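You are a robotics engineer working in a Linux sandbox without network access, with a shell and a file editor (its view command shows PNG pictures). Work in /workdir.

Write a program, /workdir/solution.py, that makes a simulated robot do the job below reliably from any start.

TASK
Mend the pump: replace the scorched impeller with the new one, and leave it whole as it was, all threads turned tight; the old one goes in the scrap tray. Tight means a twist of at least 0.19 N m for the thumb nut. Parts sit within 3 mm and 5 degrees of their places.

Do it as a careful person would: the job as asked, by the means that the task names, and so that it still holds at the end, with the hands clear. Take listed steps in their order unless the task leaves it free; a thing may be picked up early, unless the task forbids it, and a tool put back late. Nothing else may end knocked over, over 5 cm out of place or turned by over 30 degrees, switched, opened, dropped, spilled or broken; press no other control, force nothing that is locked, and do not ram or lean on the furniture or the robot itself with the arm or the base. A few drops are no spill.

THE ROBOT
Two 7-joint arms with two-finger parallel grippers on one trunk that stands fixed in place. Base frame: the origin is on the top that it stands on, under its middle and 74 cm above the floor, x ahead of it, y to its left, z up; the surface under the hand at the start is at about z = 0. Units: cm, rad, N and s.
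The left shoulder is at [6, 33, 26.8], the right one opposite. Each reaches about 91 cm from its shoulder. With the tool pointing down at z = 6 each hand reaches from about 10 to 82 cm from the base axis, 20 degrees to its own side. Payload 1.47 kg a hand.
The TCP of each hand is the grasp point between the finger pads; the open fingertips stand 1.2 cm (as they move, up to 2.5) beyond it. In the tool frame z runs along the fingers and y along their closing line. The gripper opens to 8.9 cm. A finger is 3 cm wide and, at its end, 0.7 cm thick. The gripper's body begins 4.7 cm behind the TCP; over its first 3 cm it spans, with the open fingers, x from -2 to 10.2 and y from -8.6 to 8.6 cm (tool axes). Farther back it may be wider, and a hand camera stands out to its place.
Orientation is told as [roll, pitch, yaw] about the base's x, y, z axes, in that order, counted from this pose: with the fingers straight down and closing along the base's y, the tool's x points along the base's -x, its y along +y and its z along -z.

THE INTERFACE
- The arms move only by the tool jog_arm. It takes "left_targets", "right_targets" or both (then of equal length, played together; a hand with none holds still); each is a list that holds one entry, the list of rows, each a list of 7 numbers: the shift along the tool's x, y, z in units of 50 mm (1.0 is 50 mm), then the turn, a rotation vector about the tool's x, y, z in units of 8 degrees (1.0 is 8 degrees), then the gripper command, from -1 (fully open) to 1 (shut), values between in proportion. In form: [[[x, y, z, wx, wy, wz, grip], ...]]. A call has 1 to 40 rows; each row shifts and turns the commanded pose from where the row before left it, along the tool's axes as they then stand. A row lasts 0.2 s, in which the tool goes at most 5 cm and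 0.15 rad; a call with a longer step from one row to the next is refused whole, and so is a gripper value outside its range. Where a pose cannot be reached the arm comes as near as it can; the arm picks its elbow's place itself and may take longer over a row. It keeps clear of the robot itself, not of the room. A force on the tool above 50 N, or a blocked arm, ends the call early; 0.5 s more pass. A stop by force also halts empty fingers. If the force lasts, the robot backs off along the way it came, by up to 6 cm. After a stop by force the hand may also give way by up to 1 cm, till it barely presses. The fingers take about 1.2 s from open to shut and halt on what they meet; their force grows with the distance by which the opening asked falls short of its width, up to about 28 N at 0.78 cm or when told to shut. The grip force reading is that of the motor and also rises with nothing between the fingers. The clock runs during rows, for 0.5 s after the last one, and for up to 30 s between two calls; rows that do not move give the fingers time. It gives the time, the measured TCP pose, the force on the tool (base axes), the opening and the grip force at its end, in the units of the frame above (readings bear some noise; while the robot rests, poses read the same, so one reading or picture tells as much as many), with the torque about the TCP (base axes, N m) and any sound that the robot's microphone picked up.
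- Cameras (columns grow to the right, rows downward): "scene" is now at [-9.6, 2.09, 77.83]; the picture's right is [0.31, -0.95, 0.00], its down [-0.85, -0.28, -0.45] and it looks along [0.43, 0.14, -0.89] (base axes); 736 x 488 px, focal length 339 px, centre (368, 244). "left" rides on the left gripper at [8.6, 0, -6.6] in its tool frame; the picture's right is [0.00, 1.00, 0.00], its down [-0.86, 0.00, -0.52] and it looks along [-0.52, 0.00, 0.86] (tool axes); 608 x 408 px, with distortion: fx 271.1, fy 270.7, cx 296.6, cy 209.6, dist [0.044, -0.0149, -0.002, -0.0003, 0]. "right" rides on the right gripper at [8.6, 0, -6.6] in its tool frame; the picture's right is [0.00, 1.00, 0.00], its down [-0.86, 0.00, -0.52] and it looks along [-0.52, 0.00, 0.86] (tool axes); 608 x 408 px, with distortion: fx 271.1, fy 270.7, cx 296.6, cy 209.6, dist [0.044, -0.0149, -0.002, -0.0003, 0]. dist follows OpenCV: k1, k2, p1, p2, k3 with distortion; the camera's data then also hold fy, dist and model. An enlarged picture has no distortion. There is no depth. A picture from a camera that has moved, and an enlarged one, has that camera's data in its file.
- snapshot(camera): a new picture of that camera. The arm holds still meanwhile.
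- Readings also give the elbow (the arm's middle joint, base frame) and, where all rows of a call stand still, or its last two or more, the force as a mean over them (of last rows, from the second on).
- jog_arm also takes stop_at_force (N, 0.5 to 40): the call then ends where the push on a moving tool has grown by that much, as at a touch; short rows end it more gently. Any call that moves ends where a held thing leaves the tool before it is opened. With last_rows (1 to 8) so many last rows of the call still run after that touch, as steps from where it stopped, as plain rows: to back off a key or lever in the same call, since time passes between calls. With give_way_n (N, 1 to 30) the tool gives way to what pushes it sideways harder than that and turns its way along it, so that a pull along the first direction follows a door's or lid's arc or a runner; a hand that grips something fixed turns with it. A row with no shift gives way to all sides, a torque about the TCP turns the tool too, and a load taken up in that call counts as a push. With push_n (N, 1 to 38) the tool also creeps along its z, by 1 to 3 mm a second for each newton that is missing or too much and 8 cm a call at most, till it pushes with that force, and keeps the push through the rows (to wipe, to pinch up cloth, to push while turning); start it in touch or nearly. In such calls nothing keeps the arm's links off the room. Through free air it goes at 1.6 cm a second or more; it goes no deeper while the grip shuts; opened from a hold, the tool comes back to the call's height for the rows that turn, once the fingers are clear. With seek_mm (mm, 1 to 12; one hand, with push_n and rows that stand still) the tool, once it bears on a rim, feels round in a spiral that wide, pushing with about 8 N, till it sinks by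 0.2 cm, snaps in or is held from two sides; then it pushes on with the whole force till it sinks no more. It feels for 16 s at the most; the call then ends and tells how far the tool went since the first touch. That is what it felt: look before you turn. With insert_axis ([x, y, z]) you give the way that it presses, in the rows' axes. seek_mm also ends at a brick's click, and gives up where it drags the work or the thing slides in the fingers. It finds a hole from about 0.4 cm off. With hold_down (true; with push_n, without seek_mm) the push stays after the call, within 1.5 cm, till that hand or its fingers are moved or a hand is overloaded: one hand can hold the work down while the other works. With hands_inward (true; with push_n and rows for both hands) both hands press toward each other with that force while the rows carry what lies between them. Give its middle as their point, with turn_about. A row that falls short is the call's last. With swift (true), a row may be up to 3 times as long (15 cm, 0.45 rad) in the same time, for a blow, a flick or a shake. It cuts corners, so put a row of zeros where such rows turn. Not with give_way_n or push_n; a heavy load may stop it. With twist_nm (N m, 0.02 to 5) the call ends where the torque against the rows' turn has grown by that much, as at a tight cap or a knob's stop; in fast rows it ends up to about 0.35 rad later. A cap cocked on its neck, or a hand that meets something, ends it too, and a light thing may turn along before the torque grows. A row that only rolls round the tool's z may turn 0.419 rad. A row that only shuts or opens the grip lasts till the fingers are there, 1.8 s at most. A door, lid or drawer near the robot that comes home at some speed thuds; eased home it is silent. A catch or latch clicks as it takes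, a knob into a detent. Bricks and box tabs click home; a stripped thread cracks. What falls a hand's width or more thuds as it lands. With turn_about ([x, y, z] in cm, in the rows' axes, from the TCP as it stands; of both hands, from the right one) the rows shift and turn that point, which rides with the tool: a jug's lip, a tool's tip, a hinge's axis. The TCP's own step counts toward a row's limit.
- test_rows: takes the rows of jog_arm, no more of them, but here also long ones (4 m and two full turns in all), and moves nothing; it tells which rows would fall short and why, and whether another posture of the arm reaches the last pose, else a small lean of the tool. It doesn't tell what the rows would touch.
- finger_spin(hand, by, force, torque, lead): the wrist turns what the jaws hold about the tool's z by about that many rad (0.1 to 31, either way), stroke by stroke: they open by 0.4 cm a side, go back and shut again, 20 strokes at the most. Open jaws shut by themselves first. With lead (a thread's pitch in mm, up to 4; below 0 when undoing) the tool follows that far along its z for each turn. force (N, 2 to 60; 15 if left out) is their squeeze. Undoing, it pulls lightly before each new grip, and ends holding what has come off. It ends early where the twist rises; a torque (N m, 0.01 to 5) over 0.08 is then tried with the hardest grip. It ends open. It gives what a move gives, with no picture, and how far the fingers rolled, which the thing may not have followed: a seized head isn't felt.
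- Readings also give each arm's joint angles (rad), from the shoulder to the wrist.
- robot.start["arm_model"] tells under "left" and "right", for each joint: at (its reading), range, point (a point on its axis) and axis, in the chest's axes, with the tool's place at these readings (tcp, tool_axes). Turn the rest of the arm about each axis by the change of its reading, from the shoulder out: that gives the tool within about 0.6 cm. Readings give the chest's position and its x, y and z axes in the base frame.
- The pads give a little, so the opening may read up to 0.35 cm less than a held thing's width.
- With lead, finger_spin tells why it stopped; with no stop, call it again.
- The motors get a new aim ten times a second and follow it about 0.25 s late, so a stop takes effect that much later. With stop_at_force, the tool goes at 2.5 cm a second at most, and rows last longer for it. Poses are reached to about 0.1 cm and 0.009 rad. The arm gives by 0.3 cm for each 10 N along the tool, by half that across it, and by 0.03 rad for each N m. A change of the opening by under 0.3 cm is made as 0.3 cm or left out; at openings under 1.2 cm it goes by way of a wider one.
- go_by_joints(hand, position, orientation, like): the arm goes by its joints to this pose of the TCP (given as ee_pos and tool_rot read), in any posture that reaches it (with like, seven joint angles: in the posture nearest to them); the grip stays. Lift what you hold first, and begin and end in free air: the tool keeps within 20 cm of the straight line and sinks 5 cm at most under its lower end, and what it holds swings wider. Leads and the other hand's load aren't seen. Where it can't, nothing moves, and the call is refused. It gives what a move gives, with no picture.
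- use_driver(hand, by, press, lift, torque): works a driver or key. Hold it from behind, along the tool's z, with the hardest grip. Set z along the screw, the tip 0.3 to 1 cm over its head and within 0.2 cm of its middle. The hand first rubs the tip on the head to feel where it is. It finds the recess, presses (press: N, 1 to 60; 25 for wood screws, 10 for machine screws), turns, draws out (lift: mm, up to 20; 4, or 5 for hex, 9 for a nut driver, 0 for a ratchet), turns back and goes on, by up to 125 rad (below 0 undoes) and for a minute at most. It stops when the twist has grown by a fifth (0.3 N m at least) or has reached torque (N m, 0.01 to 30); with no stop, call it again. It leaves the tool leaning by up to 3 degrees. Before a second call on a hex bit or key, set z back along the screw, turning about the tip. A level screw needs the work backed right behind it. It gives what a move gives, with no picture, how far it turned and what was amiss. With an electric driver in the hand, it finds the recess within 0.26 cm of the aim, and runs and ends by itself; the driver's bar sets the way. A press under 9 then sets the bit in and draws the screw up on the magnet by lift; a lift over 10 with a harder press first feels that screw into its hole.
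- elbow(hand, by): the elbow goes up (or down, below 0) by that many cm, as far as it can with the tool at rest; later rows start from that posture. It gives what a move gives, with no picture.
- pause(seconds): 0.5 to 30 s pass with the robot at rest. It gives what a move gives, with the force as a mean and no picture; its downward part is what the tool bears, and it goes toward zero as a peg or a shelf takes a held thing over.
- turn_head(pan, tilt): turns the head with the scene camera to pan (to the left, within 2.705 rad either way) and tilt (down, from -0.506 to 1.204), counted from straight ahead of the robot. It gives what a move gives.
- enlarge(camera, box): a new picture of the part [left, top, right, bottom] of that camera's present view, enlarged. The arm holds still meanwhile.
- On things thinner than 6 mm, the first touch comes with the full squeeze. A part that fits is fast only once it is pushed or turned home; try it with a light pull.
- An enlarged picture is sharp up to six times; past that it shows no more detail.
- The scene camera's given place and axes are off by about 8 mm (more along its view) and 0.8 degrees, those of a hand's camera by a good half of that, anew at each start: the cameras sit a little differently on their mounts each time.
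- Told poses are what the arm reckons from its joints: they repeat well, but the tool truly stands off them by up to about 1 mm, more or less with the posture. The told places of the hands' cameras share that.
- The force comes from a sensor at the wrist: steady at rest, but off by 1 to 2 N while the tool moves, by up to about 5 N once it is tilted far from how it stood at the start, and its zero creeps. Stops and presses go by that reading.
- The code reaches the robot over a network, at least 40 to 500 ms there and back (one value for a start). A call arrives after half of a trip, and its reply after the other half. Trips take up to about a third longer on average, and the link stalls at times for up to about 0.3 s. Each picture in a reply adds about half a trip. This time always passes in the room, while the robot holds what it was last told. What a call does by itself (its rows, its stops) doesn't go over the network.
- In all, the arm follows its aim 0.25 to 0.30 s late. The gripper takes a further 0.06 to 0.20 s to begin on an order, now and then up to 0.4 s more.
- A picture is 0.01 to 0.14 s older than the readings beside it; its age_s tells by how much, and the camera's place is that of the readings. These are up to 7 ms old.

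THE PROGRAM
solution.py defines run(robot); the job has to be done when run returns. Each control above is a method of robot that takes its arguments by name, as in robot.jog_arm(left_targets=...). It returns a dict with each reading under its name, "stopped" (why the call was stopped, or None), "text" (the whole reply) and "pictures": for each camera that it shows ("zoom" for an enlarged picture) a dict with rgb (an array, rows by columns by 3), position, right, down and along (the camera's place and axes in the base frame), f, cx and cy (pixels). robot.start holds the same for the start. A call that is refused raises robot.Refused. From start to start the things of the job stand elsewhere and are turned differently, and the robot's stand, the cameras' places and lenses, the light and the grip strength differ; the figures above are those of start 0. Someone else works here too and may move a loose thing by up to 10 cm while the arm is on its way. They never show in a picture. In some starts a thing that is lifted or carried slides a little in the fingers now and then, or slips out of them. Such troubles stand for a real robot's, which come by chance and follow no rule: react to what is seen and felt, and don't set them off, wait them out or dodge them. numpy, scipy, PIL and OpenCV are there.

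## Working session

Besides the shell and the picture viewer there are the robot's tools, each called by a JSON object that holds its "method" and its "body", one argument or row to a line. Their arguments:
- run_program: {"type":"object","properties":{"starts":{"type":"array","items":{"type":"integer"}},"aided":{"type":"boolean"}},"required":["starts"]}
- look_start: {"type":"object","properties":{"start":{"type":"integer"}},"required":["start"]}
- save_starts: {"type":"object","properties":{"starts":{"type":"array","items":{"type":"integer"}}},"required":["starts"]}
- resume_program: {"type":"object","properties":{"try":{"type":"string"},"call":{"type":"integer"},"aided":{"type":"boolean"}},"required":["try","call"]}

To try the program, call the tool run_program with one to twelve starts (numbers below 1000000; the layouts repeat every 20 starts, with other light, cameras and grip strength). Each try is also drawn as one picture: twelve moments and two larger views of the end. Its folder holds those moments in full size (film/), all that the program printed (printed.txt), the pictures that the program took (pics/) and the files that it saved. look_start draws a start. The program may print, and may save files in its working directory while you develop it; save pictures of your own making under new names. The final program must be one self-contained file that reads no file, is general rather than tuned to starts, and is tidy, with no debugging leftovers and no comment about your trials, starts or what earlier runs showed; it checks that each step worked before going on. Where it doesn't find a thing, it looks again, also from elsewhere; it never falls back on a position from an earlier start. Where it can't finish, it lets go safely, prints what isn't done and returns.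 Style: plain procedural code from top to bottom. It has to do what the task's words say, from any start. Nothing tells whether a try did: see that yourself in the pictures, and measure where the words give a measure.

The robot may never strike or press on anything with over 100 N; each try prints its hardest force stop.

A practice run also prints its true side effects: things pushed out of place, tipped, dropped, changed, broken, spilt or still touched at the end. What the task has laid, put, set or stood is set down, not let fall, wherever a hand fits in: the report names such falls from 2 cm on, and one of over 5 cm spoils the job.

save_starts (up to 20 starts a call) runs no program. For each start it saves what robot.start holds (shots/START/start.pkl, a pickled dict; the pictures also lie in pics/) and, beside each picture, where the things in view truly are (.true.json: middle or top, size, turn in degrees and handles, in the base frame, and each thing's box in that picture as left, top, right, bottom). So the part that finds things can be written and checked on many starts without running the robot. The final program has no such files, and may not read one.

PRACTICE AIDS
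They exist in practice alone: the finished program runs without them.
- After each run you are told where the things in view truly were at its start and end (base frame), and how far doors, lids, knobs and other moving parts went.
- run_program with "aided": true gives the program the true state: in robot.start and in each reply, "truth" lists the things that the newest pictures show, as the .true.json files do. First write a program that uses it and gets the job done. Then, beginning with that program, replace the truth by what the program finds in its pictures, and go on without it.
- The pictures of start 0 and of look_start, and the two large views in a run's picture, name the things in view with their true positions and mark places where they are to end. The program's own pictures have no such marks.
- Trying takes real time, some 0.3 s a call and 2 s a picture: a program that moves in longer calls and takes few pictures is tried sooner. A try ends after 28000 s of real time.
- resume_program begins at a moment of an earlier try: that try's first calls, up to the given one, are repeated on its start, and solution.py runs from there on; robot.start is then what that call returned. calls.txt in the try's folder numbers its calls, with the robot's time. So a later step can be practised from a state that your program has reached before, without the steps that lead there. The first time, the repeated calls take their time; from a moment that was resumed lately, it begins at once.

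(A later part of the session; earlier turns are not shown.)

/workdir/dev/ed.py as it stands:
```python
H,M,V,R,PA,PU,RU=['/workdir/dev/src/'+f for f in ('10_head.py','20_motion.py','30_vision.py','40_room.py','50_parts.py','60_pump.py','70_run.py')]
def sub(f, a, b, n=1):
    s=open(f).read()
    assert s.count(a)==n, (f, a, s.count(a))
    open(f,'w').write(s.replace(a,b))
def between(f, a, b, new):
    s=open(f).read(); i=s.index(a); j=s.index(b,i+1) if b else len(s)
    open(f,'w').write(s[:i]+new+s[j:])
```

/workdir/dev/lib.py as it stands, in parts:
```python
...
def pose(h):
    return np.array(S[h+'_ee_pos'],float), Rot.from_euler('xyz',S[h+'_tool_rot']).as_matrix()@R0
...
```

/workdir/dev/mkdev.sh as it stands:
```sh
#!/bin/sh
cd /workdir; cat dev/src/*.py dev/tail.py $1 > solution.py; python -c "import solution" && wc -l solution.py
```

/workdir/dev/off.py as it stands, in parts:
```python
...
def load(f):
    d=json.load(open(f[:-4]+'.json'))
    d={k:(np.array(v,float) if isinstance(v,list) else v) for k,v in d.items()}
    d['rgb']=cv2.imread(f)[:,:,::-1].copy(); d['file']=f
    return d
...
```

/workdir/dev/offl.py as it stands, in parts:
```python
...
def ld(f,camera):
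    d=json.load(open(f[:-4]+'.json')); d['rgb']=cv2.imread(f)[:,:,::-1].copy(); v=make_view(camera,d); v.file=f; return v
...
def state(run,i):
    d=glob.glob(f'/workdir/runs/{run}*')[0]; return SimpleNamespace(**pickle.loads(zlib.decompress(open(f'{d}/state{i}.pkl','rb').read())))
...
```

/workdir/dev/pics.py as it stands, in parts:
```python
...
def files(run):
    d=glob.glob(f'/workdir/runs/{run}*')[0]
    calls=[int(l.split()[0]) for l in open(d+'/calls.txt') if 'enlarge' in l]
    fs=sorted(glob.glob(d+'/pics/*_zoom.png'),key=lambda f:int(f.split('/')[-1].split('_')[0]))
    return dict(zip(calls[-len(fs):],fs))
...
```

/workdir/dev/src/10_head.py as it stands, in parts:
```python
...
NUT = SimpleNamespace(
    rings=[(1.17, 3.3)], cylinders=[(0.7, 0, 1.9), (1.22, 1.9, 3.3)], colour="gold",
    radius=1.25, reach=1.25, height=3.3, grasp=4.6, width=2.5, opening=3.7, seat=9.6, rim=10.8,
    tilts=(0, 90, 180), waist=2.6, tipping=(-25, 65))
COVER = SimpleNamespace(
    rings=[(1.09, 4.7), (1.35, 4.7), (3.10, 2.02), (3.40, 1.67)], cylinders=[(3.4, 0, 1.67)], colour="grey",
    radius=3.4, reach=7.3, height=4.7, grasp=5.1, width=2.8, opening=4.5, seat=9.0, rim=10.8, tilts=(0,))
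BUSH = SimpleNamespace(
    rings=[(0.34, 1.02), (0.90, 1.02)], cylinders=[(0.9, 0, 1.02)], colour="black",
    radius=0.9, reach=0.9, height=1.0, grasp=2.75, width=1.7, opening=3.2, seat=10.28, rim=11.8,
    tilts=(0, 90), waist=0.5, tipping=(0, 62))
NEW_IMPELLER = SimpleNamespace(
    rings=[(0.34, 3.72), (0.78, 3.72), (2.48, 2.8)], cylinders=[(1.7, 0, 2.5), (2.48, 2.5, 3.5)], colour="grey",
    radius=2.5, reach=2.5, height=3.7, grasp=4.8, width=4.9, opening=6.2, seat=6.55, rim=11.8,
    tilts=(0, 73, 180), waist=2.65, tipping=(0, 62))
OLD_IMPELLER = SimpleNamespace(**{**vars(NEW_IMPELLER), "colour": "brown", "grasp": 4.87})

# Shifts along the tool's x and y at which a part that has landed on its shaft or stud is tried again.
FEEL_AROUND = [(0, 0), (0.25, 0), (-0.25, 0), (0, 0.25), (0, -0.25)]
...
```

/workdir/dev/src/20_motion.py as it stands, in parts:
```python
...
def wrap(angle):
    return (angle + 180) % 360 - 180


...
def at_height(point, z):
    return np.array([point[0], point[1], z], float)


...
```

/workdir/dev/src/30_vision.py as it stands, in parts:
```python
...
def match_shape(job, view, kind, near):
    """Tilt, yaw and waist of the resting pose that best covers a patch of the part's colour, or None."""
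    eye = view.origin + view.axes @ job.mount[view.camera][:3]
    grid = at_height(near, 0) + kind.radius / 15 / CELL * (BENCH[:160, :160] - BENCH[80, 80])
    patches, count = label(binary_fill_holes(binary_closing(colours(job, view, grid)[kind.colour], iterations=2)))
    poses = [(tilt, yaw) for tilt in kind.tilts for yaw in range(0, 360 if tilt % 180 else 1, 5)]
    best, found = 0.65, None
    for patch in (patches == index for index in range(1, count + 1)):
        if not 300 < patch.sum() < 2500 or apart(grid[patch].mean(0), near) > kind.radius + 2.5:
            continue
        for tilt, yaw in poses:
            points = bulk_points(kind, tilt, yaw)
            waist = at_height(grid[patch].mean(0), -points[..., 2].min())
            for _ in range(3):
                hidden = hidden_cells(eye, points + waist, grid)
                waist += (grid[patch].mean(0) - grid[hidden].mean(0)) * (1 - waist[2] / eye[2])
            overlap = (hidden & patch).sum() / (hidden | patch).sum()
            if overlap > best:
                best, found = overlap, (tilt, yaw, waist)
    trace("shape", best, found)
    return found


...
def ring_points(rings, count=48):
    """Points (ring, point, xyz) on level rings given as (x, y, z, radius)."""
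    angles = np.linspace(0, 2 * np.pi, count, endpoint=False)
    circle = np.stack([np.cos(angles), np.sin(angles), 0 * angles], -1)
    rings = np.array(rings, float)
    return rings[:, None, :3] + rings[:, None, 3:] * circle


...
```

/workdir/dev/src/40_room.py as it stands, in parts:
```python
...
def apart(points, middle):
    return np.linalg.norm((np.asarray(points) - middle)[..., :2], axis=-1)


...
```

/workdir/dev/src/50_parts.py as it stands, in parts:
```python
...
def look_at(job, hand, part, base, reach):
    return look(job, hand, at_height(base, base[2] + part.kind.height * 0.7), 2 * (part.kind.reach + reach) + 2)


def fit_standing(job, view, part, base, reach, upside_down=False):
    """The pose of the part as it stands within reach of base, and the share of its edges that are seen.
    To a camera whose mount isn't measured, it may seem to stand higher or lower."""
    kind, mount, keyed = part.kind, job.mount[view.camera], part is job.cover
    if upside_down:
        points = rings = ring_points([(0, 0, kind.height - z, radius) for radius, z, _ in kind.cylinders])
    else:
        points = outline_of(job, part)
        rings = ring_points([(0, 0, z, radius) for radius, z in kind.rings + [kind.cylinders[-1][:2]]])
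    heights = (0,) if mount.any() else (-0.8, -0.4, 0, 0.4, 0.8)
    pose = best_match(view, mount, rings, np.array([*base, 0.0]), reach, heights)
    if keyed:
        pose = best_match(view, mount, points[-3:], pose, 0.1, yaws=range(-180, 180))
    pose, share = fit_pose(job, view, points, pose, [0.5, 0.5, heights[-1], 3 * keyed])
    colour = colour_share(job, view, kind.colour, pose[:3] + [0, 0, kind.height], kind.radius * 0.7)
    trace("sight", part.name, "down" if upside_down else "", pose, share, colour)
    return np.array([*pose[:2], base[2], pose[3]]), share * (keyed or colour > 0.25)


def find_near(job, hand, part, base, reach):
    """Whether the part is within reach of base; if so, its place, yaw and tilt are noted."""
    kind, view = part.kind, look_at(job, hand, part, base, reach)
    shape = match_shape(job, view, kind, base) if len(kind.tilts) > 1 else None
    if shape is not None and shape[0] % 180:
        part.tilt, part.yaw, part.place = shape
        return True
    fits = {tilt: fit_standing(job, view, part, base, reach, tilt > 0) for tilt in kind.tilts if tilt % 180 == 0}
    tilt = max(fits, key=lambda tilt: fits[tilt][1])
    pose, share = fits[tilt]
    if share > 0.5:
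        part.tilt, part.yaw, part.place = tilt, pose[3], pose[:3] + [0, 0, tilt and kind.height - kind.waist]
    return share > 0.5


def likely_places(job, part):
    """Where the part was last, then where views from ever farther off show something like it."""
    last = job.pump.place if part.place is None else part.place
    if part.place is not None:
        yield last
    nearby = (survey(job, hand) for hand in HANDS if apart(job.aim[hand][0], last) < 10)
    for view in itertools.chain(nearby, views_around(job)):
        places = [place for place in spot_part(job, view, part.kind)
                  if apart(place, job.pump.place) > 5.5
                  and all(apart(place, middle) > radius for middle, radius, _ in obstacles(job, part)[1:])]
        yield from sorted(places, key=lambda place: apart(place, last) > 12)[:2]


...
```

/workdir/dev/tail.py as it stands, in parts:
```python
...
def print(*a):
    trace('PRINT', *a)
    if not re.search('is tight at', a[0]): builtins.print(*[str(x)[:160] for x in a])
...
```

```bash
cd /workdir; cat > dev/t_near.py <<'P'
exec(open('/workdir/dev/offl.py').read())
import re
from multiprocessing import Pool
LOG=[]
def trace(*a): LOG.append(a)
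def one(d):
    global look
    run=d.split('/')[-1]; F=files(run); out=[]
    i=max(int(re.findall(r'state(\d+)',f)[0]) for f in glob.glob(d+'/state[0-9]*.pkl')); job=state(run,i)
    for p,k in zip(job.parts,[NUT]*3+[COVER,BUSH,OLD_IMPELLER,NEW_IMPELLER]): p.kind=k
    for l in open(d+'/log.txt'):
        m=re.match(r'\[(\d+) \d+s\] sight (.*?) +(?:down )?\[(.*)\] (\S+) (\S+)',l)
        if not m: continue
        c=int(m[1]); part=next(p for p in job.parts if p.name==m[2]); pose=np.array(m[3].split(),float); share=float(m[4])
        if c not in F: continue
        cam='left' if abs(pose[2])>0.05 and pose[2]<2 else 'right'
        if cam not in job.wood: continue
        v=ld(F[c],cam); look=lambda *a: v; LOG.clear()
        base=at_height(pose,pose[2] if pose[2]>2 else 0)+[0.3,-0.2,0]
        t=time.time()
        if pose[2]>2:
            q,s=fit_standing(job,v,part,base,1.0); ok=s>0.5; part.tilt=0; part.place=q[:3]; part.yaw=q[3]
        else: ok=find_near(job,cam,part,base,1.5)
        sh=[x for x in LOG if x[0]=='shape']; ss=[round(x[4],2) for x in LOG if x[0]=='sight']
        out.append((run[:3]+run[9:],c,part.name[-8:],pose,share,float(m[5]),ok,part.tilt if ok else None,part.place.copy() if ok else None,part.yaw,ss,(round(sh[0][1],2),sh[0][2] and sh[0][2][0]) if sh else None,time.time()-t))
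    return out
R=sum(Pool(6).map(one,sorted(glob.glob('/workdir/runs/03[45]_*'))),[])
pickle.dump(R,open('/tmp/R.pkl','wb'))
print(len(R),'max time',max(r[-1] for r in R))
for r in R:
    was=r[4]>0.5 and (r[5]>0.25 or 'cover' in r[2])
    if was!=r[6] or (r[6] and (r[7] or apart(r[8],r[3][:3])>0.08 or ('cover' in r[2] and abs(wrap(r[9]-r[3][3]))>1))): print(r[0],r[1],r[2],r[3][:3],r[4],'->',r[7],r[8],round(r[9]),r[10],r[11])
P
nproc; OMP_NUM_THREADS=1 timeout 560 python dev/t_near.py 2>&1 | cut -c1-150 | head -90
```

```text
2
687 max time 1.431553602218628
034110 255 impeller [11.35  3.73 -0.  ] 0.85 -> 73 [11.22  3.08  2.42] 55 [] (np.float64(0.73), 73)
034110 262 impeller [11.38  3.95  0.  ] 0.94 -> 0 [11.15  3.99  0.  ] 0 [np.float64(0.76), np.float64(0.33)] (np.float64(0.94), 180)
034110 265 impeller [11.28  3.88  0.  ] 0.92 -> 0 [11.17  3.46  0.  ] 0 [np.float64(0.54), np.float64(0.3)] (np.float64(0.81), 180)
034110 286 impeller [21.13  1.47  0.  ] 0.91 -> 73 [21.09  1.24  2.42] 85 [] (np.float64(0.86), 73)
034110 345 humb nut [23.82 -8.41  0.  ] 0.46 -> 0 [23.89 -8.29  0.  ] 0 [np.float64(0.73), np.float64(0.16)] (np.float64(0.94), 0)
034200 279 ust bush [33.69 -4.52 -0.  ] 1.0 -> 90 [33.75 -4.65  0.9 ] 180 [] (np.float64(0.88), 90)
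034203 244 ust bush [12.99 17.8  -0.  ] 0.91 -> 90 [12.96 17.77  0.9 ] 315 [] (np.float64(0.86), 90)
034203 340 cover [28.51  7.98  9.  ] 0.7 -> 0 [28.51  7.99  9.  ] 0 [np.float64(0.68)] None
034205 320 impeller [ 28.06 -14.61   0.  ] 0.93 -> 73 [ 27.78 -14.28   2.42] 310 [] (np.float64(0.85), 73)
034205 327 impeller [ 28.51 -14.7    0.  ] 0.79 -> 0 [ 28.11 -14.53   0.  ] 0 [np.float64(0.76), np.float64(0.54)] (np.float64(0.93), 180)
034205 330 impeller [ 28.11 -14.71  -0.  ] 0.61 -> 0 [ 27.66 -14.5    0.  ] 0 [np.float64(0.51), np.float64(0.4)] (np.float64(0.8), 180)
034205 458 humb nut [46.63 -9.76  0.  ] 0.27 -> 90 [ 48.76 -10.98   1.22] 180 [] (np.float64(0.86), 90)
034205 462 humb nut [48.97 -9.99  1.25] 0.5 -> 90 [ 48.6  -11.29   1.22] 180 [] (np.float64(0.87), 90)
034205 482 humb nut [19.59  3.36 -0.  ] 0.23 -> 90 [21.74  2.73  1.22] 155 [] (np.float64(0.82), 90)
034205 486 humb nut [22.58  2.72  1.25] 0.23 -> 90 [21.92  2.41  1.22] 160 [] (np.float64(0.82), 90)
034206 210 cover [23.56  3.06  9.  ] 0.7 -> 0 [23.56  3.06  9.  ] 0 [np.float64(0.67)] None
034206 473 humb nut [28.61  2.41  9.6 ] 0.52 -> 0 [28.7   3.04  9.6 ] 0 [np.float64(0.73)] None
034209 256 impeller [12.42  5.25  0.  ] 0.91 -> 73 [12.06  5.05  2.42] 25 [] (np.float64(0.86), 73)
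034209 263 impeller [12.35  5.73  0.  ] 0.51 -> None None 25 [np.float64(0.39), np.float64(0.3)] (np.float64(0.93), 0)
034209 280 impeller [46.02 54.89  0.  ] 0.28 -> 73 [45.6  54.31  2.42] 20 [] (np.float64(0.73), 73)
034209 295 impeller [46.05 54.64 -0.  ] 0.34 -> 73 [46.17 54.04  2.42] 35 [] (np.float64(0.71), 73)
034209 306 impeller [45.87 55.06 -0.  ] 0.32 -> 73 [46.28 54.14  2.42] 30 [] (np.float64(0.71), 73)
034209 317 impeller [10.6  57.81 -0.  ] 0.27 -> 73 [11.33 56.43  2.42] 195 [] (np.float64(0.7), 73)
034209 331 impeller [46.35 54.62  0.  ] 0.33 -> 73 [46.18 54.15  2.42] 30 [] (np.float64(0.72), 73)
034209 347 impeller [45.55 55.17  0.  ] 0.29 -> 73 [45.75 54.36  2.42] 15 [] (np.float64(0.74), 73)
034209 350 impeller [10.28 57.91 -0.  ] 0.29 -> 73 [11.09 56.33  2.42] 205 [] (np.float64(0.7), 73)
034209 362 impeller [45.3 55.2 -0. ] 0.25 -> 73 [45.76 54.36  2.42] 20 [] (np.float64(0.72), 73)
034209 365 impeller [10.   57.79  0.  ] 0.26 -> 73 [10.94 56.31  2.42] 205 [] (np.float64(0.7), 73)
034209 375 impeller [46.01 54.65 -0.  ] 0.33 -> 73 [46.13 54.05  2.42] 35 [] (np.float64(0.72), 73)
034212 289 impeller [ 9. 66. -0.] 0.4 -> 73 [10.99 66.23  2.42] 205 [] (np.float64(0.69), 73)
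034212 315 impeller [21.33 -8.34  0.  ] 0.51 -> None None 205 [np.float64(0.44), np.float64(0.36)] (np.float64(0.8), 0)
034212 321 impeller [21.44 -8.27  0.  ] 0.47 -> 73 [20.63 -8.27  2.42] 15 [] (np.float64(0.69), 73)
034212 325 impeller [21.41 -8.28  0.  ] 0.52 -> None None 15 [np.float64(0.42), np.float64(0.26)] (np.float64(0.71), 0)
034212 328 impeller [21.78 -8.29  0.  ] 0.38 -> 73 [21.08 -8.32  2.42] 25 [] (np.float64(0.69), 73)
034212 335 impeller [21.42 -8.3   0.  ] 0.52 -> None None 25 [np.float64(0.45), np.float64(0.31)] (np.float64(0.85), 0)
034212 338 impeller [21.81 -8.31  0.  ] 0.41 -> 73 [21.07 -8.36  2.42] 25 [] (np.float64(0.71), 73)
034212 345 impeller [21.42 -8.3   0.  ] 0.51 -> None None 25 [np.float64(0.42), np.float64(0.29)] (np.float64(0.79), 0)
034212 351 impeller [21.44 -8.29  0.  ] 0.51 -> None None 25 [np.float64(0.44), np.float64(0.32)] (np.float64(0.82), 0)
034212 357 impeller [21.42 -8.27  0.  ] 0.48 -> 73 [20.56 -8.27  2.42] 20 [] (np.float64(0.68), 73)
034212 372 impeller [ 9.   65.98  0.  ] 0.38 -> 73 [11.01 66.21  2.42] 205 [] (np.float64(0.7), 73)
034212 401 impeller [46.36 64.1  -0.  ] 0.32 -> 73 [46.23 63.72  2.42] 35 [] (np.float64(0.68), 73)
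034212 412 impeller [46.41 64.14 -0.  ] 0.35 -> 73 [47.13 63.99  2.42] 155 [] (np.float64(0.68), 73)
034212 420 impeller [46.36 64.15  0.  ] 0.39 -> 73 [47.08 63.95  2.42] 155 [] (np.float64(0.66), 73)
034212 423 impeller [10.6  67.43 -0.  ] 0.28 -> 73 [11.42 66.27  2.42] 205 [] (np.float64(0.71), 73)
034212 435 impeller [45.92 64.54 -0.  ] 0.3 -> 73 [45.69 64.22  2.42] 10 [] (np.float64(0.69), 73)
034212 438 impeller [ 9.99 67.46 -0.  ] 0.28 -> 73 [11.09 66.02  2.42] 200 [] (np.float64(0.71), 73)
034212 454 impeller [45.79 64.42 -0.  ] 0.31 -> 73 [45.75 64.03  2.42] 25 [] (np.float64(0.73), 73)
034212 465 impeller [46.42 64.11 -0.  ] 0.33 -> 73 [46.24 63.85  2.42] 30 [] (np.float64(0.72), 73)
034218 266 impeller [37.74  4.24  0.  ] 0.94 -> 73 [37.41  4.08  2.42] 25 [] (np.float64(0.85), 73)
034218 273 impeller [38.19  4.64 -0.  ] 0.9 -> 0 [38.52  5.17  0.  ] 0 [np.float64(0.78), np.float64(0.45)] (np.float64(0.93), 180)
034218 276 impeller [38.24  4.33 -0.  ] 0.72 -> 0 [38.6   4.51  0.  ] 0 [np.float64(0.58), np.float64(0.39)] (np.float64(0.81), 180)
034218 299 impeller [20.25 34.    0.  ] 0.95 -> 73 [20.23 33.67  2.42] 80 [] (np.float64(0.85), 73)
035200 271 impeller [24.4  10.92  0.  ] 0.95 -> 73 [24.02  9.85  2.42] 100 [] (np.float64(0.65), 73)
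035200 314 cover [ 8.27 16.63 -0.  ] 0.75 -> 0 [ 8.27 16.63  0.  ] -13 [np.float64(0.71)] None
035200 374 humb nut [ 31.62 -21.54   0.  ] 0.54 -> None None 0 [np.float64(0.48), np.float64(0.3)] (np.float64(0.94), 0)
035200 416 humb nut [ 33.98 -29.64   0.  ] 0.5 -> 0 [ 34.   -29.61   0.  ] 0 [np.float64(0.54), np.float64(0.33)] (np.float64(0.93), 0)
035201 155 humb nut [32.38 -5.69  0.  ] 0.35 -> 90 [33.22 -5.92  1.22] 65 [] (np.float64(0.84), 90)
035201 494 humb nut [39.77 -8.45 -0.  ] 0.65 -> 180 [40.39 -8.35  0.7 ] 0 [np.float64(0.52), np.float64(0.74)] (np.float64(0.95), 180)
035201 497 humb nut [38.92 -8.56  0.  ] 0.52 -> 180 [40.39 -8.35  0.7 ] 0 [np.float64(0.38), np.float64(0.68)] (np.float64(0.95), 180)
035201 504 humb nut [40.06 -8.33 -0.  ] 0.5 -> 180 [40.92 -8.21  0.7 ] 0 [np.float64(0.6), np.float64(0.68)] (np.float64(0.95), 180)
035201 509 humb nut [40.32 -8.23 -0.  ] 0.58 -> 180 [40.93 -8.17  0.7 ] 0 [np.float64(0.5), np.float64(0.72)] (np.float64(0.94), 180)
035201 512 humb nut [39.46 -8.36  0.  ] 0.46 -> 180 [40.92 -8.19  0.7 ] 0 [np.float64(0.38), np.float64(0.68)] (np.float64(0.94), 180)
035201 515 humb nut [40.28 -8.28 -0.  ] 0.65 -> 180 [40.91 -8.21  0.7 ] 0 [np.float64(0.69), np.float64(0.71)] (np.float64(0.94), 180)
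035201 518 humb nut [39.44 -8.34 -0.  ] 0.52 -> 180 [40.92 -8.19  0.7 ] 0 [np.float64(0.4), np.float64(0.67)] (np.float64(0.94), 180)
035201 525 humb nut [40.72 -8.17 -0.  ] 0.52 -> 180 [41.44 -8.06  0.7 ] 0 [np.float64(0.5), np.float64(0.71)] (np.float64(0.94), 180)
035201 528 humb nut [39.95 -8.18 -0.  ] 0.29 -> 180 [41.48 -8.03  0.7 ] 0 [np.float64(0.4), np.float64(0.68)] (np.float64(0.94), 180)
035201 531 humb nut [40.83 -8.16 -0.  ] 0.54 -> 180 [41.45 -8.04  0.7 ] 0 [np.float64(0.42), np.float64(0.7)] (np.float64(0.94), 180)
035201 534 humb nut [39.97 -8.2   0.  ] 0.44 -> 180 [41.48 -8.06  0.7 ] 0 [np.float64(0.35), np.float64(0.67)] (np.float64(0.94), 180)
035201 537 humb nut [40.82 -8.13 -0.  ] 0.6 -> 180 [41.44 -8.03  0.7 ] 0 [np.float64(0.54), np.float64(0.72)] (np.float64(0.95), 180)
035201 540 humb nut [39.98 -8.19  0.  ] 0.42 -> 180 [41.48 -8.05  0.7 ] 0 [np.float64(0.35), np.float64(0.66)] (np.float64(0.95), 180)
035201 543 humb nut [40.84 -8.15 -0.  ] 0.58 -> 180 [41.45 -8.04  0.7 ] 0 [np.float64(0.48), np.float64(0.75)] (np.float64(0.95), 180)
035201 546 humb nut [39.96 -8.19  0.  ] 0.48 -> 180 [41.46 -8.05  0.7 ] 0 [np.float64(0.38), np.float64(0.66)] (np.float64(0.94), 180)
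035209 269 impeller [12.47  5.39  0.  ] 0.9 -> 73 [12.14  5.3   2.42] 10 [] (np.float64(0.85), 73)
035209 367 humb nut [26.77 -2.99 -0.  ] 0.29 -> 0 [27.09 -3.59  0.  ] 0 [np.float64(0.65), np.float64(0.33)] (np.float64(0.93), 0)
035212 332 impeller [38.77  0.83  0.  ] 0.88 -> 73 [38.78  1.18  2.42] 275 [] (np.float64(0.85), 73)
035300 327 cover [18.53  2.95  9.  ] 0.65 -> 0 [18.53  2.95  9.  ] 1 [np.float64(0.62)] None
035300 431 humb nut [12.84 23.54  0.  ] 0.4 -> 90 [14.23 23.75  1.22] 50 [] (np.float64(0.91), 90)
035300 454 humb nut [ 29.42 -17.64  -0.  ] 0.52 -> 90 [ 29.88 -18.36   1.22] 320 [] (np.float64(0.89), 90)
035304 309 ust bush [38.3  -7.76 -0.  ] 0.92 -> 90 [38.44 -7.87  0.9 ] 165 [] (np.float64(0.83), 90)
035304 336 impeller [ 32.21 -15.26  -0.  ] 0.94 -> 73 [ 31.89 -15.42   2.42] 20 [] (np.float64(0.86), 73)
035307 239 cover [35.33 -0.34  0.  ] 0.63 -> 0 [35.33 -0.35  0.  ] -93 [np.float64(0.9)] None
035307 242 cover [35.35 -0.36  0.  ] 0.67 -> 0 [35.35 -0.35  0.  ] -93 [np.float64(0.91)] None
035307 246 cover [35.35 -0.36  0.  ] 0.71 -> 0 [35.35 -0.37  0.  ] -93 [np.float64(0.88)] None
035307 259 cover [35.25 -0.47  0.  ] 0.69 -> 0 [35.25 -0.48  0.  ] -92 [np.float64(0.87)] None
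035307 338 cover [35.23 -0.49  0.  ] 0.66 -> 0 [35.24 -0.49  0.  ] -92 [np.float64(0.92)] None
035307 342 cover [35.22 -0.55 -0.  ] 0.65 -> 0 [35.22 -0.54  0.  ] -92 [np.float64(0.88)] None
035314 251 ust bush [ 42.   -10.21   0.  ] 0.32 -> 90 [ 42.54 -11.11   0.9 ] 205 [] (np.float64(0.96), 90)
035314 255 ust bush [ 42.34 -11.     0.  ] 0.33 -> 90 [ 42.57 -11.11   0.9 ] 20 [] (np.float64(0.92), 90)
035314 262 ust bush [ 42.61 -10.83   0.  ] 0.36 -> 90 [ 42.56 -11.11   0.9 ] 205 [] (np.float64(0.92), 90)
```

```bash
cd /workdir/dev; python - <<'P'
from ed import *
sub(PA,'''        points = rings = ring_points([(0, 0, kind.height - z, radius) for radius, z, _ in kind.cylinders])
''','''        points = rings = ring_points([(0, 0, kind.height - z, radius) for radius, z, _ in [BORE] + kind.cylinders])
''')
between(PA,'def find_near','def likely_places','''def find_near(job, hand, part, base, reach):
    """Whether the part is within reach of base; if so, its place, yaw and tilt are noted.
    Its round edges tell when it stands; where they leave doubt, its silhouette decides."""
    kind, view = part.kind, look_at(job, hand, part, base, reach)
    fits = {tilt: fit_standing(job, view, part, base, reach, tilt > 0) for tilt in kind.tilts if tilt % 180 == 0}
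    tilt = max(fits, key=lambda tilt: fits[tilt][1])
    pose, share = fits[tilt]
    shape = match_shape(job, view, kind, base) if share < 0.7 and kind is not COVER else None
    if shape is not None and shape[0] % 180:
        part.tilt, part.yaw, part.place = shape
    elif share > (0.5 if shape is None else 0.4):
        part.tilt, part.yaw, part.place = tilt, pose[3], pose[:3] + [0, 0, tilt and kind.height - kind.waist]
    else:
        return False
    return True


''')
sub(V,'best, found = 0.65, None','best, found = 0.78, None')
sub(H,'''"grasp": 4.87})
''','''"grasp": 4.87})
BORE = (0.34, 0, 1.0)
''')
sub('/workdir/dev/t_near.py',"ss=[round(x[4],2)","ss=[round(float(x[4]),2)")
sub('/workdir/dev/t_near.py',"(round(sh[0][1],2),","(round(float(sh[0][1]),2),")
sub('/workdir/dev/t_near.py',"cam='left' if abs(pose[2])>0.05 and pose[2]<2 else 'right'","cam='left' if abs(json.load(open(F[c][:-4]+'.json'))['position'][1]-0)<999 and 'old' in part.name and pose[2]<2 and prev.get(part.name) else 'right'; prev[part.name]=pose[2]<2")
sub('/workdir/dev/t_near.py',"out=[]\n","out=[]; prev={}\n")
sub('/workdir/dev/t_near.py',"Pool(6)","Pool(2)")
sub('/workdir/dev/t_near.py',"    if was!=r[6]","    if r[0] in('035201','035307','035314') and r[6] and r[1]>240 and r[1]!=515: continue\n    if was!=r[6]")
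sub('/workdir/dev/t_near.py',"apart(r[8],r[3][:3])>0.08","apart(r[8],r[3][:3])>(0.8 if 'impeller' in r[2] else 0.1)")
P
OMP_NUM_THREADS=1 timeout 560 python t_near.py 2>&1 | cut -c1-130 | head -50
```

```text
637 max time 0.35579347610473633
034110 345 humb nut [23.82 -8.41  0.  ] 0.46 -> 0 [23.89 -8.29  0.  ] 0 [0.73, 0.17] None
034203 340 cover [28.51  7.98  9.  ] 0.7 -> 0 [28.51  7.99  9.  ] 0 [0.68] None
034205 458 humb nut [46.63 -9.76  0.  ] 0.27 -> 90 [ 48.76 -10.98   1.22] 180 [0.46, 0.42] (0.86, 90)
034205 462 humb nut [48.97 -9.99  1.25] 0.5 -> 90 [ 48.77 -10.93   1.22] 180 [0.46, 0.46] (0.89, 90)
034205 482 humb nut [19.59  3.36 -0.  ] 0.23 -> 90 [21.74  2.73  1.22] 155 [0.33, 0.51] (0.82, 90)
034205 486 humb nut [22.58  2.72  1.25] 0.23 -> 90 [21.72  2.74  1.22] 155 [0.1, 0.42] (0.82, 90)
034206 210 cover [23.56  3.06  9.  ] 0.7 -> 0 [23.56  3.06  9.  ] 0 [0.67] None
034206 473 humb nut [28.61  2.41  9.6 ] 0.52 -> 0 [28.7   3.04  9.6 ] 0 [0.73] None
035200 314 cover [ 8.27 16.63 -0.  ] 0.75 -> 0 [ 8.27 16.63  0.  ] -13 [0.71] None
035200 416 humb nut [ 33.98 -29.64   0.  ] 0.5 -> 0 [ 34.   -29.61   0.  ] 0 [0.54, 0.22] (0.93, 0)
035201 155 humb nut [32.38 -5.69  0.  ] 0.35 -> 90 [33.22 -5.92  1.22] 65 [0.48, 0.51] (0.84, 90)
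035201 159 humb nut [32.41 -6.    1.25] 0.46 -> 90 [33.23 -5.95  1.22] 65 [0.42, 0.52] (0.83, 90)
035201 515 humb nut [40.28 -8.28 -0.  ] 0.65 -> 180 [40.9 -8.2  0.7] 0 [0.69, 0.81] None
035209 367 humb nut [26.77 -2.99 -0.  ] 0.29 -> 0 [27.09 -3.59  0.  ] 0 [0.65, 0.34] (0.93, 0)
035300 327 cover [18.53  2.95  9.  ] 0.65 -> 0 [18.53  2.95  9.  ] 1 [0.62] None
035300 431 humb nut [12.84 23.54  0.  ] 0.4 -> 90 [14.23 23.75  1.22] 50 [0.5, 0.4] (0.91, 90)
035300 454 humb nut [ 29.42 -17.64  -0.  ] 0.52 -> 90 [ 29.88 -18.36   1.22] 320 [0.46, 0.49] (0.89, 90)
035307 239 cover [35.33 -0.34  0.  ] 0.63 -> 0 [35.33 -0.35  0.  ] -93 [0.9] None
```

```bash
cd /workdir; grep -E '^\[(31[0-9]) .*cover' runs/035_start200/log.txt; dev/mkdev.sh; cat > dev/L <<'P'
#!/bin/sh
grep -v -E '\] (pull|arc|undone|stroke|twists) ' /workdir/runs/$1*/log.txt | sed -E 's/ +/ /g; s/thumb //; s/np.float64//g' | cut -c1-${2:-140}
P
chmod +x dev/L
```

```text
[310 578s] sight cover [  8.25  16.62  -0.   -12.75] 0.71 0.57
[314 584s] sight cover [  8.27  16.63  -0.   -13.86] 0.75 0.49
[319 594s] hold cover [0.   0.01 0.06] 0.4 0.74
1433 solution.py
```

{"method": "run_program", "body": {
  "starts": [201,300,304,307,311,314,319,205]
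}}

```text
start 201: the program ran to its end; ended at 774 s after 435 calls; force stops 0; side effects: none; picture: runs/037_start201/film.png
truly, at the start (base frame, cm): new impeller middle [15.2, 11.1, 1.8], turned 125.0 degrees; pump cover middle [24.6, 7.5, 11.4], turned -90.0 degrees; thumb nut middle [28.7, 8.0, 11.3], turned -90.0 degrees; thumb nut middle [21.3, 12.7, 11.3], turned -90.0 degrees; thumb nut middle [20.5, 3.7, 11.3], turned -90.0 degrees; scrap top [32.5, 25.7, 0.4], turned 125.0 degrees; pump leaflet middle [62.5, 5.7, 13.3], turned -89.0 degrees; scrap tray middle [32.5, 25.7, 1.3], turned 125.0 degrees; outlet fitting middle [5.5, 59.0, 1.4], turned -3.0 degrees
truly, at the end (base frame, cm): new impeller middle [15.2, 11.1, 1.8], turned 125.0 degrees; thrust bush middle [23.5, 7.9, 10.8], turned -90.0 degrees; pump cover middle [30.7, -0.9, 2.0], turned -161.0 degrees; thumb nut middle [22.2, -11.3, 1.7], turned 22.0 degrees; thumb nut middle [31.0, -9.8, 1.7], turned 1.0 degrees; thumb nut middle [38.8, -3.8, 1.7], turned 42.0 degrees; scorched impeller middle [23.5, 8.0, 8.4], turned -90.0 degrees; scrap top [32.5, 25.7, 0.4], turned 125.0 degrees; tool box lid middle [60.4, -41.0, 16.7], turned to -0.0 degrees (shut 0.0, open 105.0); tool box middle [60.5, -41.0, 6.2], turned -88.0 degrees; chiller plate middle [30.5, -46.4, 1.5], turned 0.0 degrees; chiller plate middle [30.5, -54.6, 1.5], turned 0.0 degrees
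truly, parts that move: tool box lid turns from 0 (shut) to 105 (open) degrees: -0 at the start, -0 to -0 on the way, -0 at the end
The second thumb nut has slipped out of the hand.
The second thumb nut has slipped out of the hand.
The cover has slipped out of the hand.
Stopped: the cover was not found. Not done: take off the cover; take off the thrust bush; lay the old impeller in the scrap tray; fit the new impeller; fit the

start 300: the program ran to its end; ended at 891 s after 479 calls; force stops 0; side effects: none; picture: runs/037_start300/film.png
truly, at the start (base frame, cm): new impeller middle [24.5, 10.9, 1.8], turned -118.0 degrees; pump cover middle [19.6, 2.6, 11.4], turned -90.0 degrees; thumb nut middle [23.7, 3.0, 11.3], turned -90.0 degrees; thumb nut middle [16.3, 7.7, 11.3], turned -90.0 degrees; thumb nut middle [15.5, -1.3, 11.3], turned -90.0 degrees; scrap top [25.6, 27.4, 0.4], turned -99.0 degrees; pump leaflet middle [51.0, 6.3, 13.3], turned -81.0 degrees; copper elbow middle [36.5, 50.0, 1.4], turned 130.0 degrees; masking tape middle [56.0, 42.0, 1.3], turned -65.0 degrees; scrap tray middle [25.6, 27.4, 1.3], turned -99.0 degrees
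truly, at the end (base frame, cm): pump cover middle [19.6, 2.6, 11.4], turned -90.0 degrees; thumb nut middle [23.7, 3.0, 11.3], turned -143.0 degrees; thumb nut middle [16.3, 7.7, 11.3], turned -136.0 degrees; thumb nut middle [15.5, -1.3, 11.3], turned -141.0 degrees; scorched impeller middle [25.8, 27.1, 2.2], turned -90.0 degrees; scrap top [25.6, 27.4, 0.4], turned -99.0 degrees; tool box lid middle [55.4, -46.0, 16.7], turned to -0.0 degrees (shut 0.0, open 105.0); tool box middle [55.5, -46.0, 6.2], turned -88.0 degrees; chiller plate middle [25.5, -51.4, 1.5], turned 0.0 degrees
truly, parts that move: tool box lid turns from 0 (shut) to 105 (open) degrees: -0 at the start, -0 to -0 on the way, -0 at the end
The pump is mended and the old impeller lies in the scrap tray.

start 304: the program crashed; ended at 589 s after 331 calls; force stops 0; side effects: wp worn was dropped, not set down; picture: runs/037_start304/film.png
truly, at the start (base frame, cm): new impeller middle [23.8, 3.8, 1.8], turned 110.0 degrees; thrust bush middle [23.5, 23.0, 10.8], turned -90.0 degrees; pump cover middle [24.6, 22.5, 11.4], turned -90.0 degrees; thumb nut middle [28.7, 23.0, 11.3], turned -90.0 degrees; thumb nut middle [21.3, 27.7, 11.3], turned -90.0 degrees; thumb nut middle [20.5, 18.7, 11.3], turned -90.0 degrees; scrap top [22.1, 46.8, 0.4], turned -115.0 degrees; pump leaflet middle [48.8, 25.9, 13.3], turned -84.0 degrees; tool box lid middle [60.4, -26.0, 16.7], turned to -0.0 degrees (shut 0.0, open 105.0); scrap tray middle [22.1, 46.8, 1.3], turned -115.0 degrees
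truly, at the end (base frame, cm): new impeller middle [23.8, 3.8, 1.8], turned 110.0 degrees; thrust bush middle [32.0, 7.5, 0.5], turned -107.0 degrees; pump cover middle [26.2, -14.5, 2.4], turned -117.0 degrees; thumb nut middle [32.5, -1.8, 1.7], turned 8.0 degrees; thumb nut middle [15.6, 5.5, 1.7], turned 89.0 degrees; thumb nut middle [17.3, -2.2, 1.7], turned 24.0 degrees; scrap top [20.7, 47.2, 0.4], turned -116.0 degrees; tool box lid middle [60.4, -26.0, 16.7], turned to -0.0 degrees (shut 0.0, open 105.0); chiller plate middle [30.5, -31.4, 1.5], turned 0.0 degrees; chiller plate middle [30.5, -39.6, 1.5], turned 0.0 degrees; tool box middle [60.5, -26.0, 6.2], turned -88.0 degrees; plate rest middle [30.5, -43.7, 0.6], turned -90.0 degrees
truly, parts that move: tool box lid turns from 0 (shut) to 105 (open) degrees: -0 at the start, -0 to -0 on the way, -0 at the end
The old impeller has slipped out of the hand.
Traceback (most recent call last):
  File "solution.py", line 1323, in carry_out
    return step(job, *parts)
  File "solution.py", line 1416, in g
    try: return f(job, *p)
                ~^^^^^^^^^
  File "solution.py", line 1270, in scrap
    follow(job, hand, route(job, hand, base, yaw, lean)[:-1])
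    ~~~~~~^^^^^^^^^^^^^^^^^^^^^^^^^^^^^^^^^^^^^^^^^^^^^^^^^^^
  File "solution.py", line 232, in follow
    return jog(job, hand, rows_through(job, hand, poses))
  File "solution.py", line 162, in jog
    raise Slipped
<run_path>.Slipped

During handling of the above exception, another exception occurred:

Traceback (most recent call last):
  File "solution.py", line 1362, in run
    carry_out(job, step, *parts)
    ~~~~~~~~~^^^^^^^^^^^^^^^^^^^
  File "solution.py", line 1325, in carry_out
    find_dropped(job)
    ~~~~~~~~~~~~^^^^^
  File "solution.py", line 1432, in find_dropped
    _fd(job)
    ~~~^^^^^
  File "solution.py", line 964, in find_dropped
    locate(job, part, hand)
    ~~~~~~^^^^^^^^^^^^^^^^^
  File "solution.py", line 753, in locate
    if find_near(job, hover(job, guess, wanted), part, at_height(guess, 0), 2.5):
       ~~~~~~~~~^^^^^^^^^^^^^^^^^^^^^^^^^^^^^^^^^^^^^^^^^^^^^^^^^^^^^^^^^^^^^^^^
  File "solution.py", line 708, in find_near
    fits = {tilt: fit_standing(job, view, part, base, reach, tilt > 0) for tilt in kind.tilts if tilt % 180 == 0}
                  ~~~~~~~~~~~~^^^^^^^^^^^^^^^^^^^^^^^^^^^^^^^^^^^^^^^^
  File "solution.py", line 695, in fit_standing
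    pose = best_match(view, mount, rings, np.array([*base, 0.0]), reach, heights)
  File "solution.py", line 459, in best_match
    smooth = cv2.GaussianBlur(np.sqrt(view.rgb), (0, 0), 0.6 * step * scale)
cv2.error: OpenCV(4.12.0) /io/opencv/modules/imgproc/src/smooth.dispatch.cpp:293: error: (-215:Assertion failed) ksize.width > 0 && ksize.width % 2 == 1 && ksize.height > 0 && ksize.height % 2 == 1 in function 'createGaussianKernels'

start 307: the program ran to its end; ended at 1033 s after 515 calls; force stops 0; side effects: none; picture: runs/037_start307/film.png
truly, at the start (base frame, cm): new impeller middle [21.8, -9.5, 1.8], turned 154.0 degrees; pump cover middle [19.6, 2.6, 11.4], turned -90.0 degrees; thumb nut middle [23.7, 3.0, 11.3], turned -90.0 degrees; thumb nut middle [16.3, 7.7, 11.3], turned -90.0 degrees; thumb nut middle [15.5, -1.3, 11.3], turned -90.0 degrees; scrap top [31.3, 30.8, 0.4], turned -83.0 degrees; pump leaflet middle [54.1, 1.3, 13.3], turned -91.0 degrees; scrap tray middle [31.3, 30.8, 1.3], turned -83.0 degrees; copper elbow middle [36.5, 50.0, 1.4], turned 130.0 degrees; masking tape middle [56.0, 42.0, 1.3], turned -65.0 degrees
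truly, at the end (base frame, cm): pump cover middle [19.5, 2.5, 11.4], turned -90.0 degrees; thumb nut middle [23.7, 3.0, 11.3], turned 0.0 degrees; thumb nut middle [16.3, 7.7, 11.3], turned -4.0 degrees; thumb nut middle [15.5, -1.3, 11.3], turned -127.0 degrees; scorched impeller middle [32.2, 30.9, 2.2], turned -93.0 degrees; scrap top [31.3, 30.8, 0.4], turned -83.0 degrees; tool box lid middle [55.4, -46.0, 16.7], turned to -0.0 degrees (shut 0.0, open 105.0); tool box middle [55.5, -46.0, 6.2], turned -88.0 degrees; chiller plate middle [25.5, -51.4, 1.5], turned 0.0 degrees
truly, parts that move: tool box lid turns from 0 (shut) to 105 (open) degrees: -0 at the start, -0 to -0 on the way, -0 at the end
The third thumb nut has slipped out of the hand.
The pump is mended and the old impeller lies in the scrap tray.

start 311: the program ran to its end; ended at 932 s after 510 calls; force stops 0; side effects: none; picture: runs/037_start311/film.png
truly, at the start (base frame, cm): new impeller middle [33.7, 2.8, 1.8], turned 134.0 degrees; pump cover middle [19.6, 7.6, 11.4], turned -90.0 degrees; thumb nut middle [23.7, 8.0, 11.3], turned -90.0 degrees; thumb nut middle [16.3, 12.7, 11.3], turned -90.0 degrees; thumb nut middle [15.5, 3.7, 11.3], turned -90.0 degrees; scrap top [29.7, 38.4, 0.4], turned -88.0 degrees; pump leaflet middle [51.9, 12.0, 13.3], turned -91.0 degrees; scrap tray middle [29.7, 38.4, 1.3], turned -88.0 degrees; copper elbow middle [36.5, 55.0, 1.4], turned 130.0 degrees; masking tape middle [56.0, 47.0, 1.3], turned -65.0 degrees
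truly, at the end (base frame, cm): new impeller middle [18.5, 8.0, 8.4], turned 155.0 degrees; pump cover middle [19.6, 7.6, 11.4], turned -90.0 degrees; thumb nut middle [23.7, 8.0, 11.3], turned -134.0 degrees; thumb nut middle [16.3, 12.7, 11.3], turned -88.0 degrees; thumb nut middle [15.5, 3.7, 11.3], turned -137.0 degrees; scorched impeller middle [29.0, 37.6, 2.2], turned -157.0 degrees; scrap top [29.7, 38.4, 0.4], turned -88.0 degrees; tool box lid middle [55.4, -41.0, 16.7], turned to -0.0 degrees (shut 0.0, open 105.0); tool box middle [55.5, -41.0, 6.2], turned -88.0 degrees; chiller plate middle [25.5, -46.4, 1.5], turned 0.0 degrees
truly, parts that move: tool box lid turns from 0 (shut) to 105 (open) degrees: -0 at the start, -0 to -0 on the way, -0 at the end
The pump is mended and the old impeller lies in the scrap tray.

start 314: the program ran to its end; ended at 1075 s after 576 calls; force stops 0; side effects: none; picture: runs/037_start314/film.png
truly, at the start (base frame, cm): new impeller middle [31.9, -9.5, 1.8], turned -111.0 degrees; thrust bush middle [28.5, 3.0, 10.8], turned -90.0 degrees; pump cover middle [29.6, 2.6, 11.4], turned -90.0 degrees; thumb nut middle [33.7, 3.0, 11.3], turned -90.0 degrees; thumb nut middle [26.3, 7.7, 11.3], turned -90.0 degrees; thumb nut middle [25.5, -1.3, 11.3], turned -90.0 degrees; scrap top [37.7, 17.9, 0.4], turned 132.0 degrees; scrap tray middle [37.7, 17.9, 1.3], turned 132.0 degrees; pump leaflet middle [65.5, 3.8, 13.3], turned -87.0 degrees
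truly, at the end (base frame, cm): new impeller middle [28.5, 3.0, 8.4], turned -100.0 degrees; thrust bush middle [28.5, 3.0, 10.8], turned -76.0 degrees; pump cover middle [29.6, 2.6, 11.4], turned -90.0 degrees; thumb nut middle [33.7, 3.0, 11.3], turned -139.0 degrees; thumb nut middle [26.3, 7.7, 11.3], turned -56.0 degrees; thumb nut middle [25.5, -1.3, 11.3], turned -135.0 degrees; scorched impeller middle [37.7, 17.9, 2.2], turned -90.0 degrees; scrap top [37.7, 17.9, 0.4], turned 132.0 degrees; tool box lid middle [65.4, -46.0, 16.7], turned to -0.0 degrees (shut 0.0, open 105.0); chiller plate middle [35.5, -51.4, 1.5], turned 0.0 degrees; tool box middle [65.5, -46.0, 6.2], turned -88.0 degrees
truly, parts that move: tool box lid turns from 0 (shut) to 105 (open) degrees: -0 at the start, -0 to -0 on the way, -0 at the end
The first thumb nut has slipped out of the hand.
The pump is mended and the old impeller lies in the scrap tray.

start 319: the program ran to its end; ended at 944 s after 518 calls; force stops 0; side effects: none; picture: runs/037_start319/film.png
truly, at the start (base frame, cm): new impeller middle [34.2, -6.7, 1.8], turned 83.0 degrees; thrust bush middle [28.5, 18.0, 10.8], turned -90.0 degrees; pump cover middle [29.6, 17.5, 11.4], turned -90.0 degrees; thumb nut middle [33.7, 18.0, 11.3], turned -90.0 degrees; thumb nut middle [26.3, 22.7, 11.3], turned -90.0 degrees; thumb nut middle [25.5, 13.7, 11.3], turned -90.0 degrees; scrap top [27.8, 47.6, 0.4], turned -103.0 degrees; pump leaflet middle [53.0, 14.8, 13.3], turned -95.0 degrees; scrap tray middle [27.8, 47.6, 1.3], turned -103.0 degrees; copper elbow middle [46.5, 65.0, 1.4], turned 130.0 degrees
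truly, at the end (base frame, cm): pump cover middle [29.6, 17.6, 11.4], turned -89.0 degrees; thumb nut middle [33.7, 18.0, 11.3], turned -138.0 degrees; thumb nut middle [26.3, 22.7, 11.3], turned -71.0 degrees; thumb nut middle [25.5, 13.7, 11.3], turned -135.0 degrees; scorched impeller middle [28.0, 47.7, 2.2], turned -7.0 degrees; scrap top [27.8, 47.6, 0.4], turned -103.0 degrees; tool box lid middle [65.4, -31.0, 16.7], turned to -0.0 degrees (shut 0.0, open 105.0); chiller plate middle [35.5, -36.4, 1.5], turned 0.0 degrees; chiller plate middle [35.5, -44.6, 1.5], turned 0.0 degrees; plate rest middle [35.5, -48.7, 0.6], turned -90.0 degrees; tool box middle [65.5, -31.0, 6.2], turned -88.0 degrees
truly, parts that move: tool box lid turns from 0 (shut) to 105 (open) degrees: -0 at the start, -0 to -0 on the way, -0 at the end
The pump is mended and the old impeller lies in the scrap tray.

start 205: the program ran to its end; ended at 1097 s after 554 calls; force stops 0; side effects: none; picture: runs/037_start205/film.png
truly, at the start (base frame, cm): new impeller middle [35.5, -6.3, 1.8], turned -60.0 degrees; thrust bush middle [23.5, 23.0, 10.8], turned -90.0 degrees; pump cover middle [24.6, 22.5, 11.4], turned -90.0 degrees; thumb nut middle [28.7, 23.0, 11.3], turned -90.0 degrees; thumb nut middle [21.3, 27.7, 11.3], turned -90.0 degrees; thumb nut middle [20.5, 18.7, 11.3], turned -90.0 degrees; scrap top [21.6, 48.6, 0.4], turned -108.0 degrees; scrap tray middle [21.6, 48.6, 1.3], turned -108.0 degrees; copper elbow middle [41.5, 70.0, 1.4], turned 130.0 degrees; pump leaflet middle [55.1, 19.9, 13.3], turned -104.0 degrees; masking tape middle [61.0, 62.0, 1.3], turned -65.0 degrees
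truly, at the end (base frame, cm): pump cover middle [24.6, 22.6, 11.4], turned -91.0 degrees; thumb nut middle [28.7, 23.0, 11.3], turned -135.0 degrees; thumb nut middle [21.3, 27.7, 11.3], turned -34.0 degrees; thumb nut middle [20.5, 18.7, 11.3], turned -62.0 degrees; scorched impeller middle [21.6, 47.9, 2.2], turned -37.0 degrees; scrap top [21.6, 48.6, 0.4], turned -108.0 degrees; tool box lid middle [60.4, -26.0, 16.7], turned to -0.0 degrees (shut 0.0, open 105.0); chiller plate middle [30.5, -31.4, 1.5], turned 0.0 degrees; chiller plate middle [30.5, -39.6, 1.5], turned 0.0 degrees; tool box middle [60.5, -26.0, 6.2], turned -88.0 degrees; plate rest middle [30.5, -43.7, 0.6], turned -90.0 degrees
truly, parts that move: tool box lid turns from 0 (shut) to 105 (open) degrees: -0 at the start, -0 to -0 on the way, -0 at the end
The pump is mended and the old impeller lies in the scrap tray.
```

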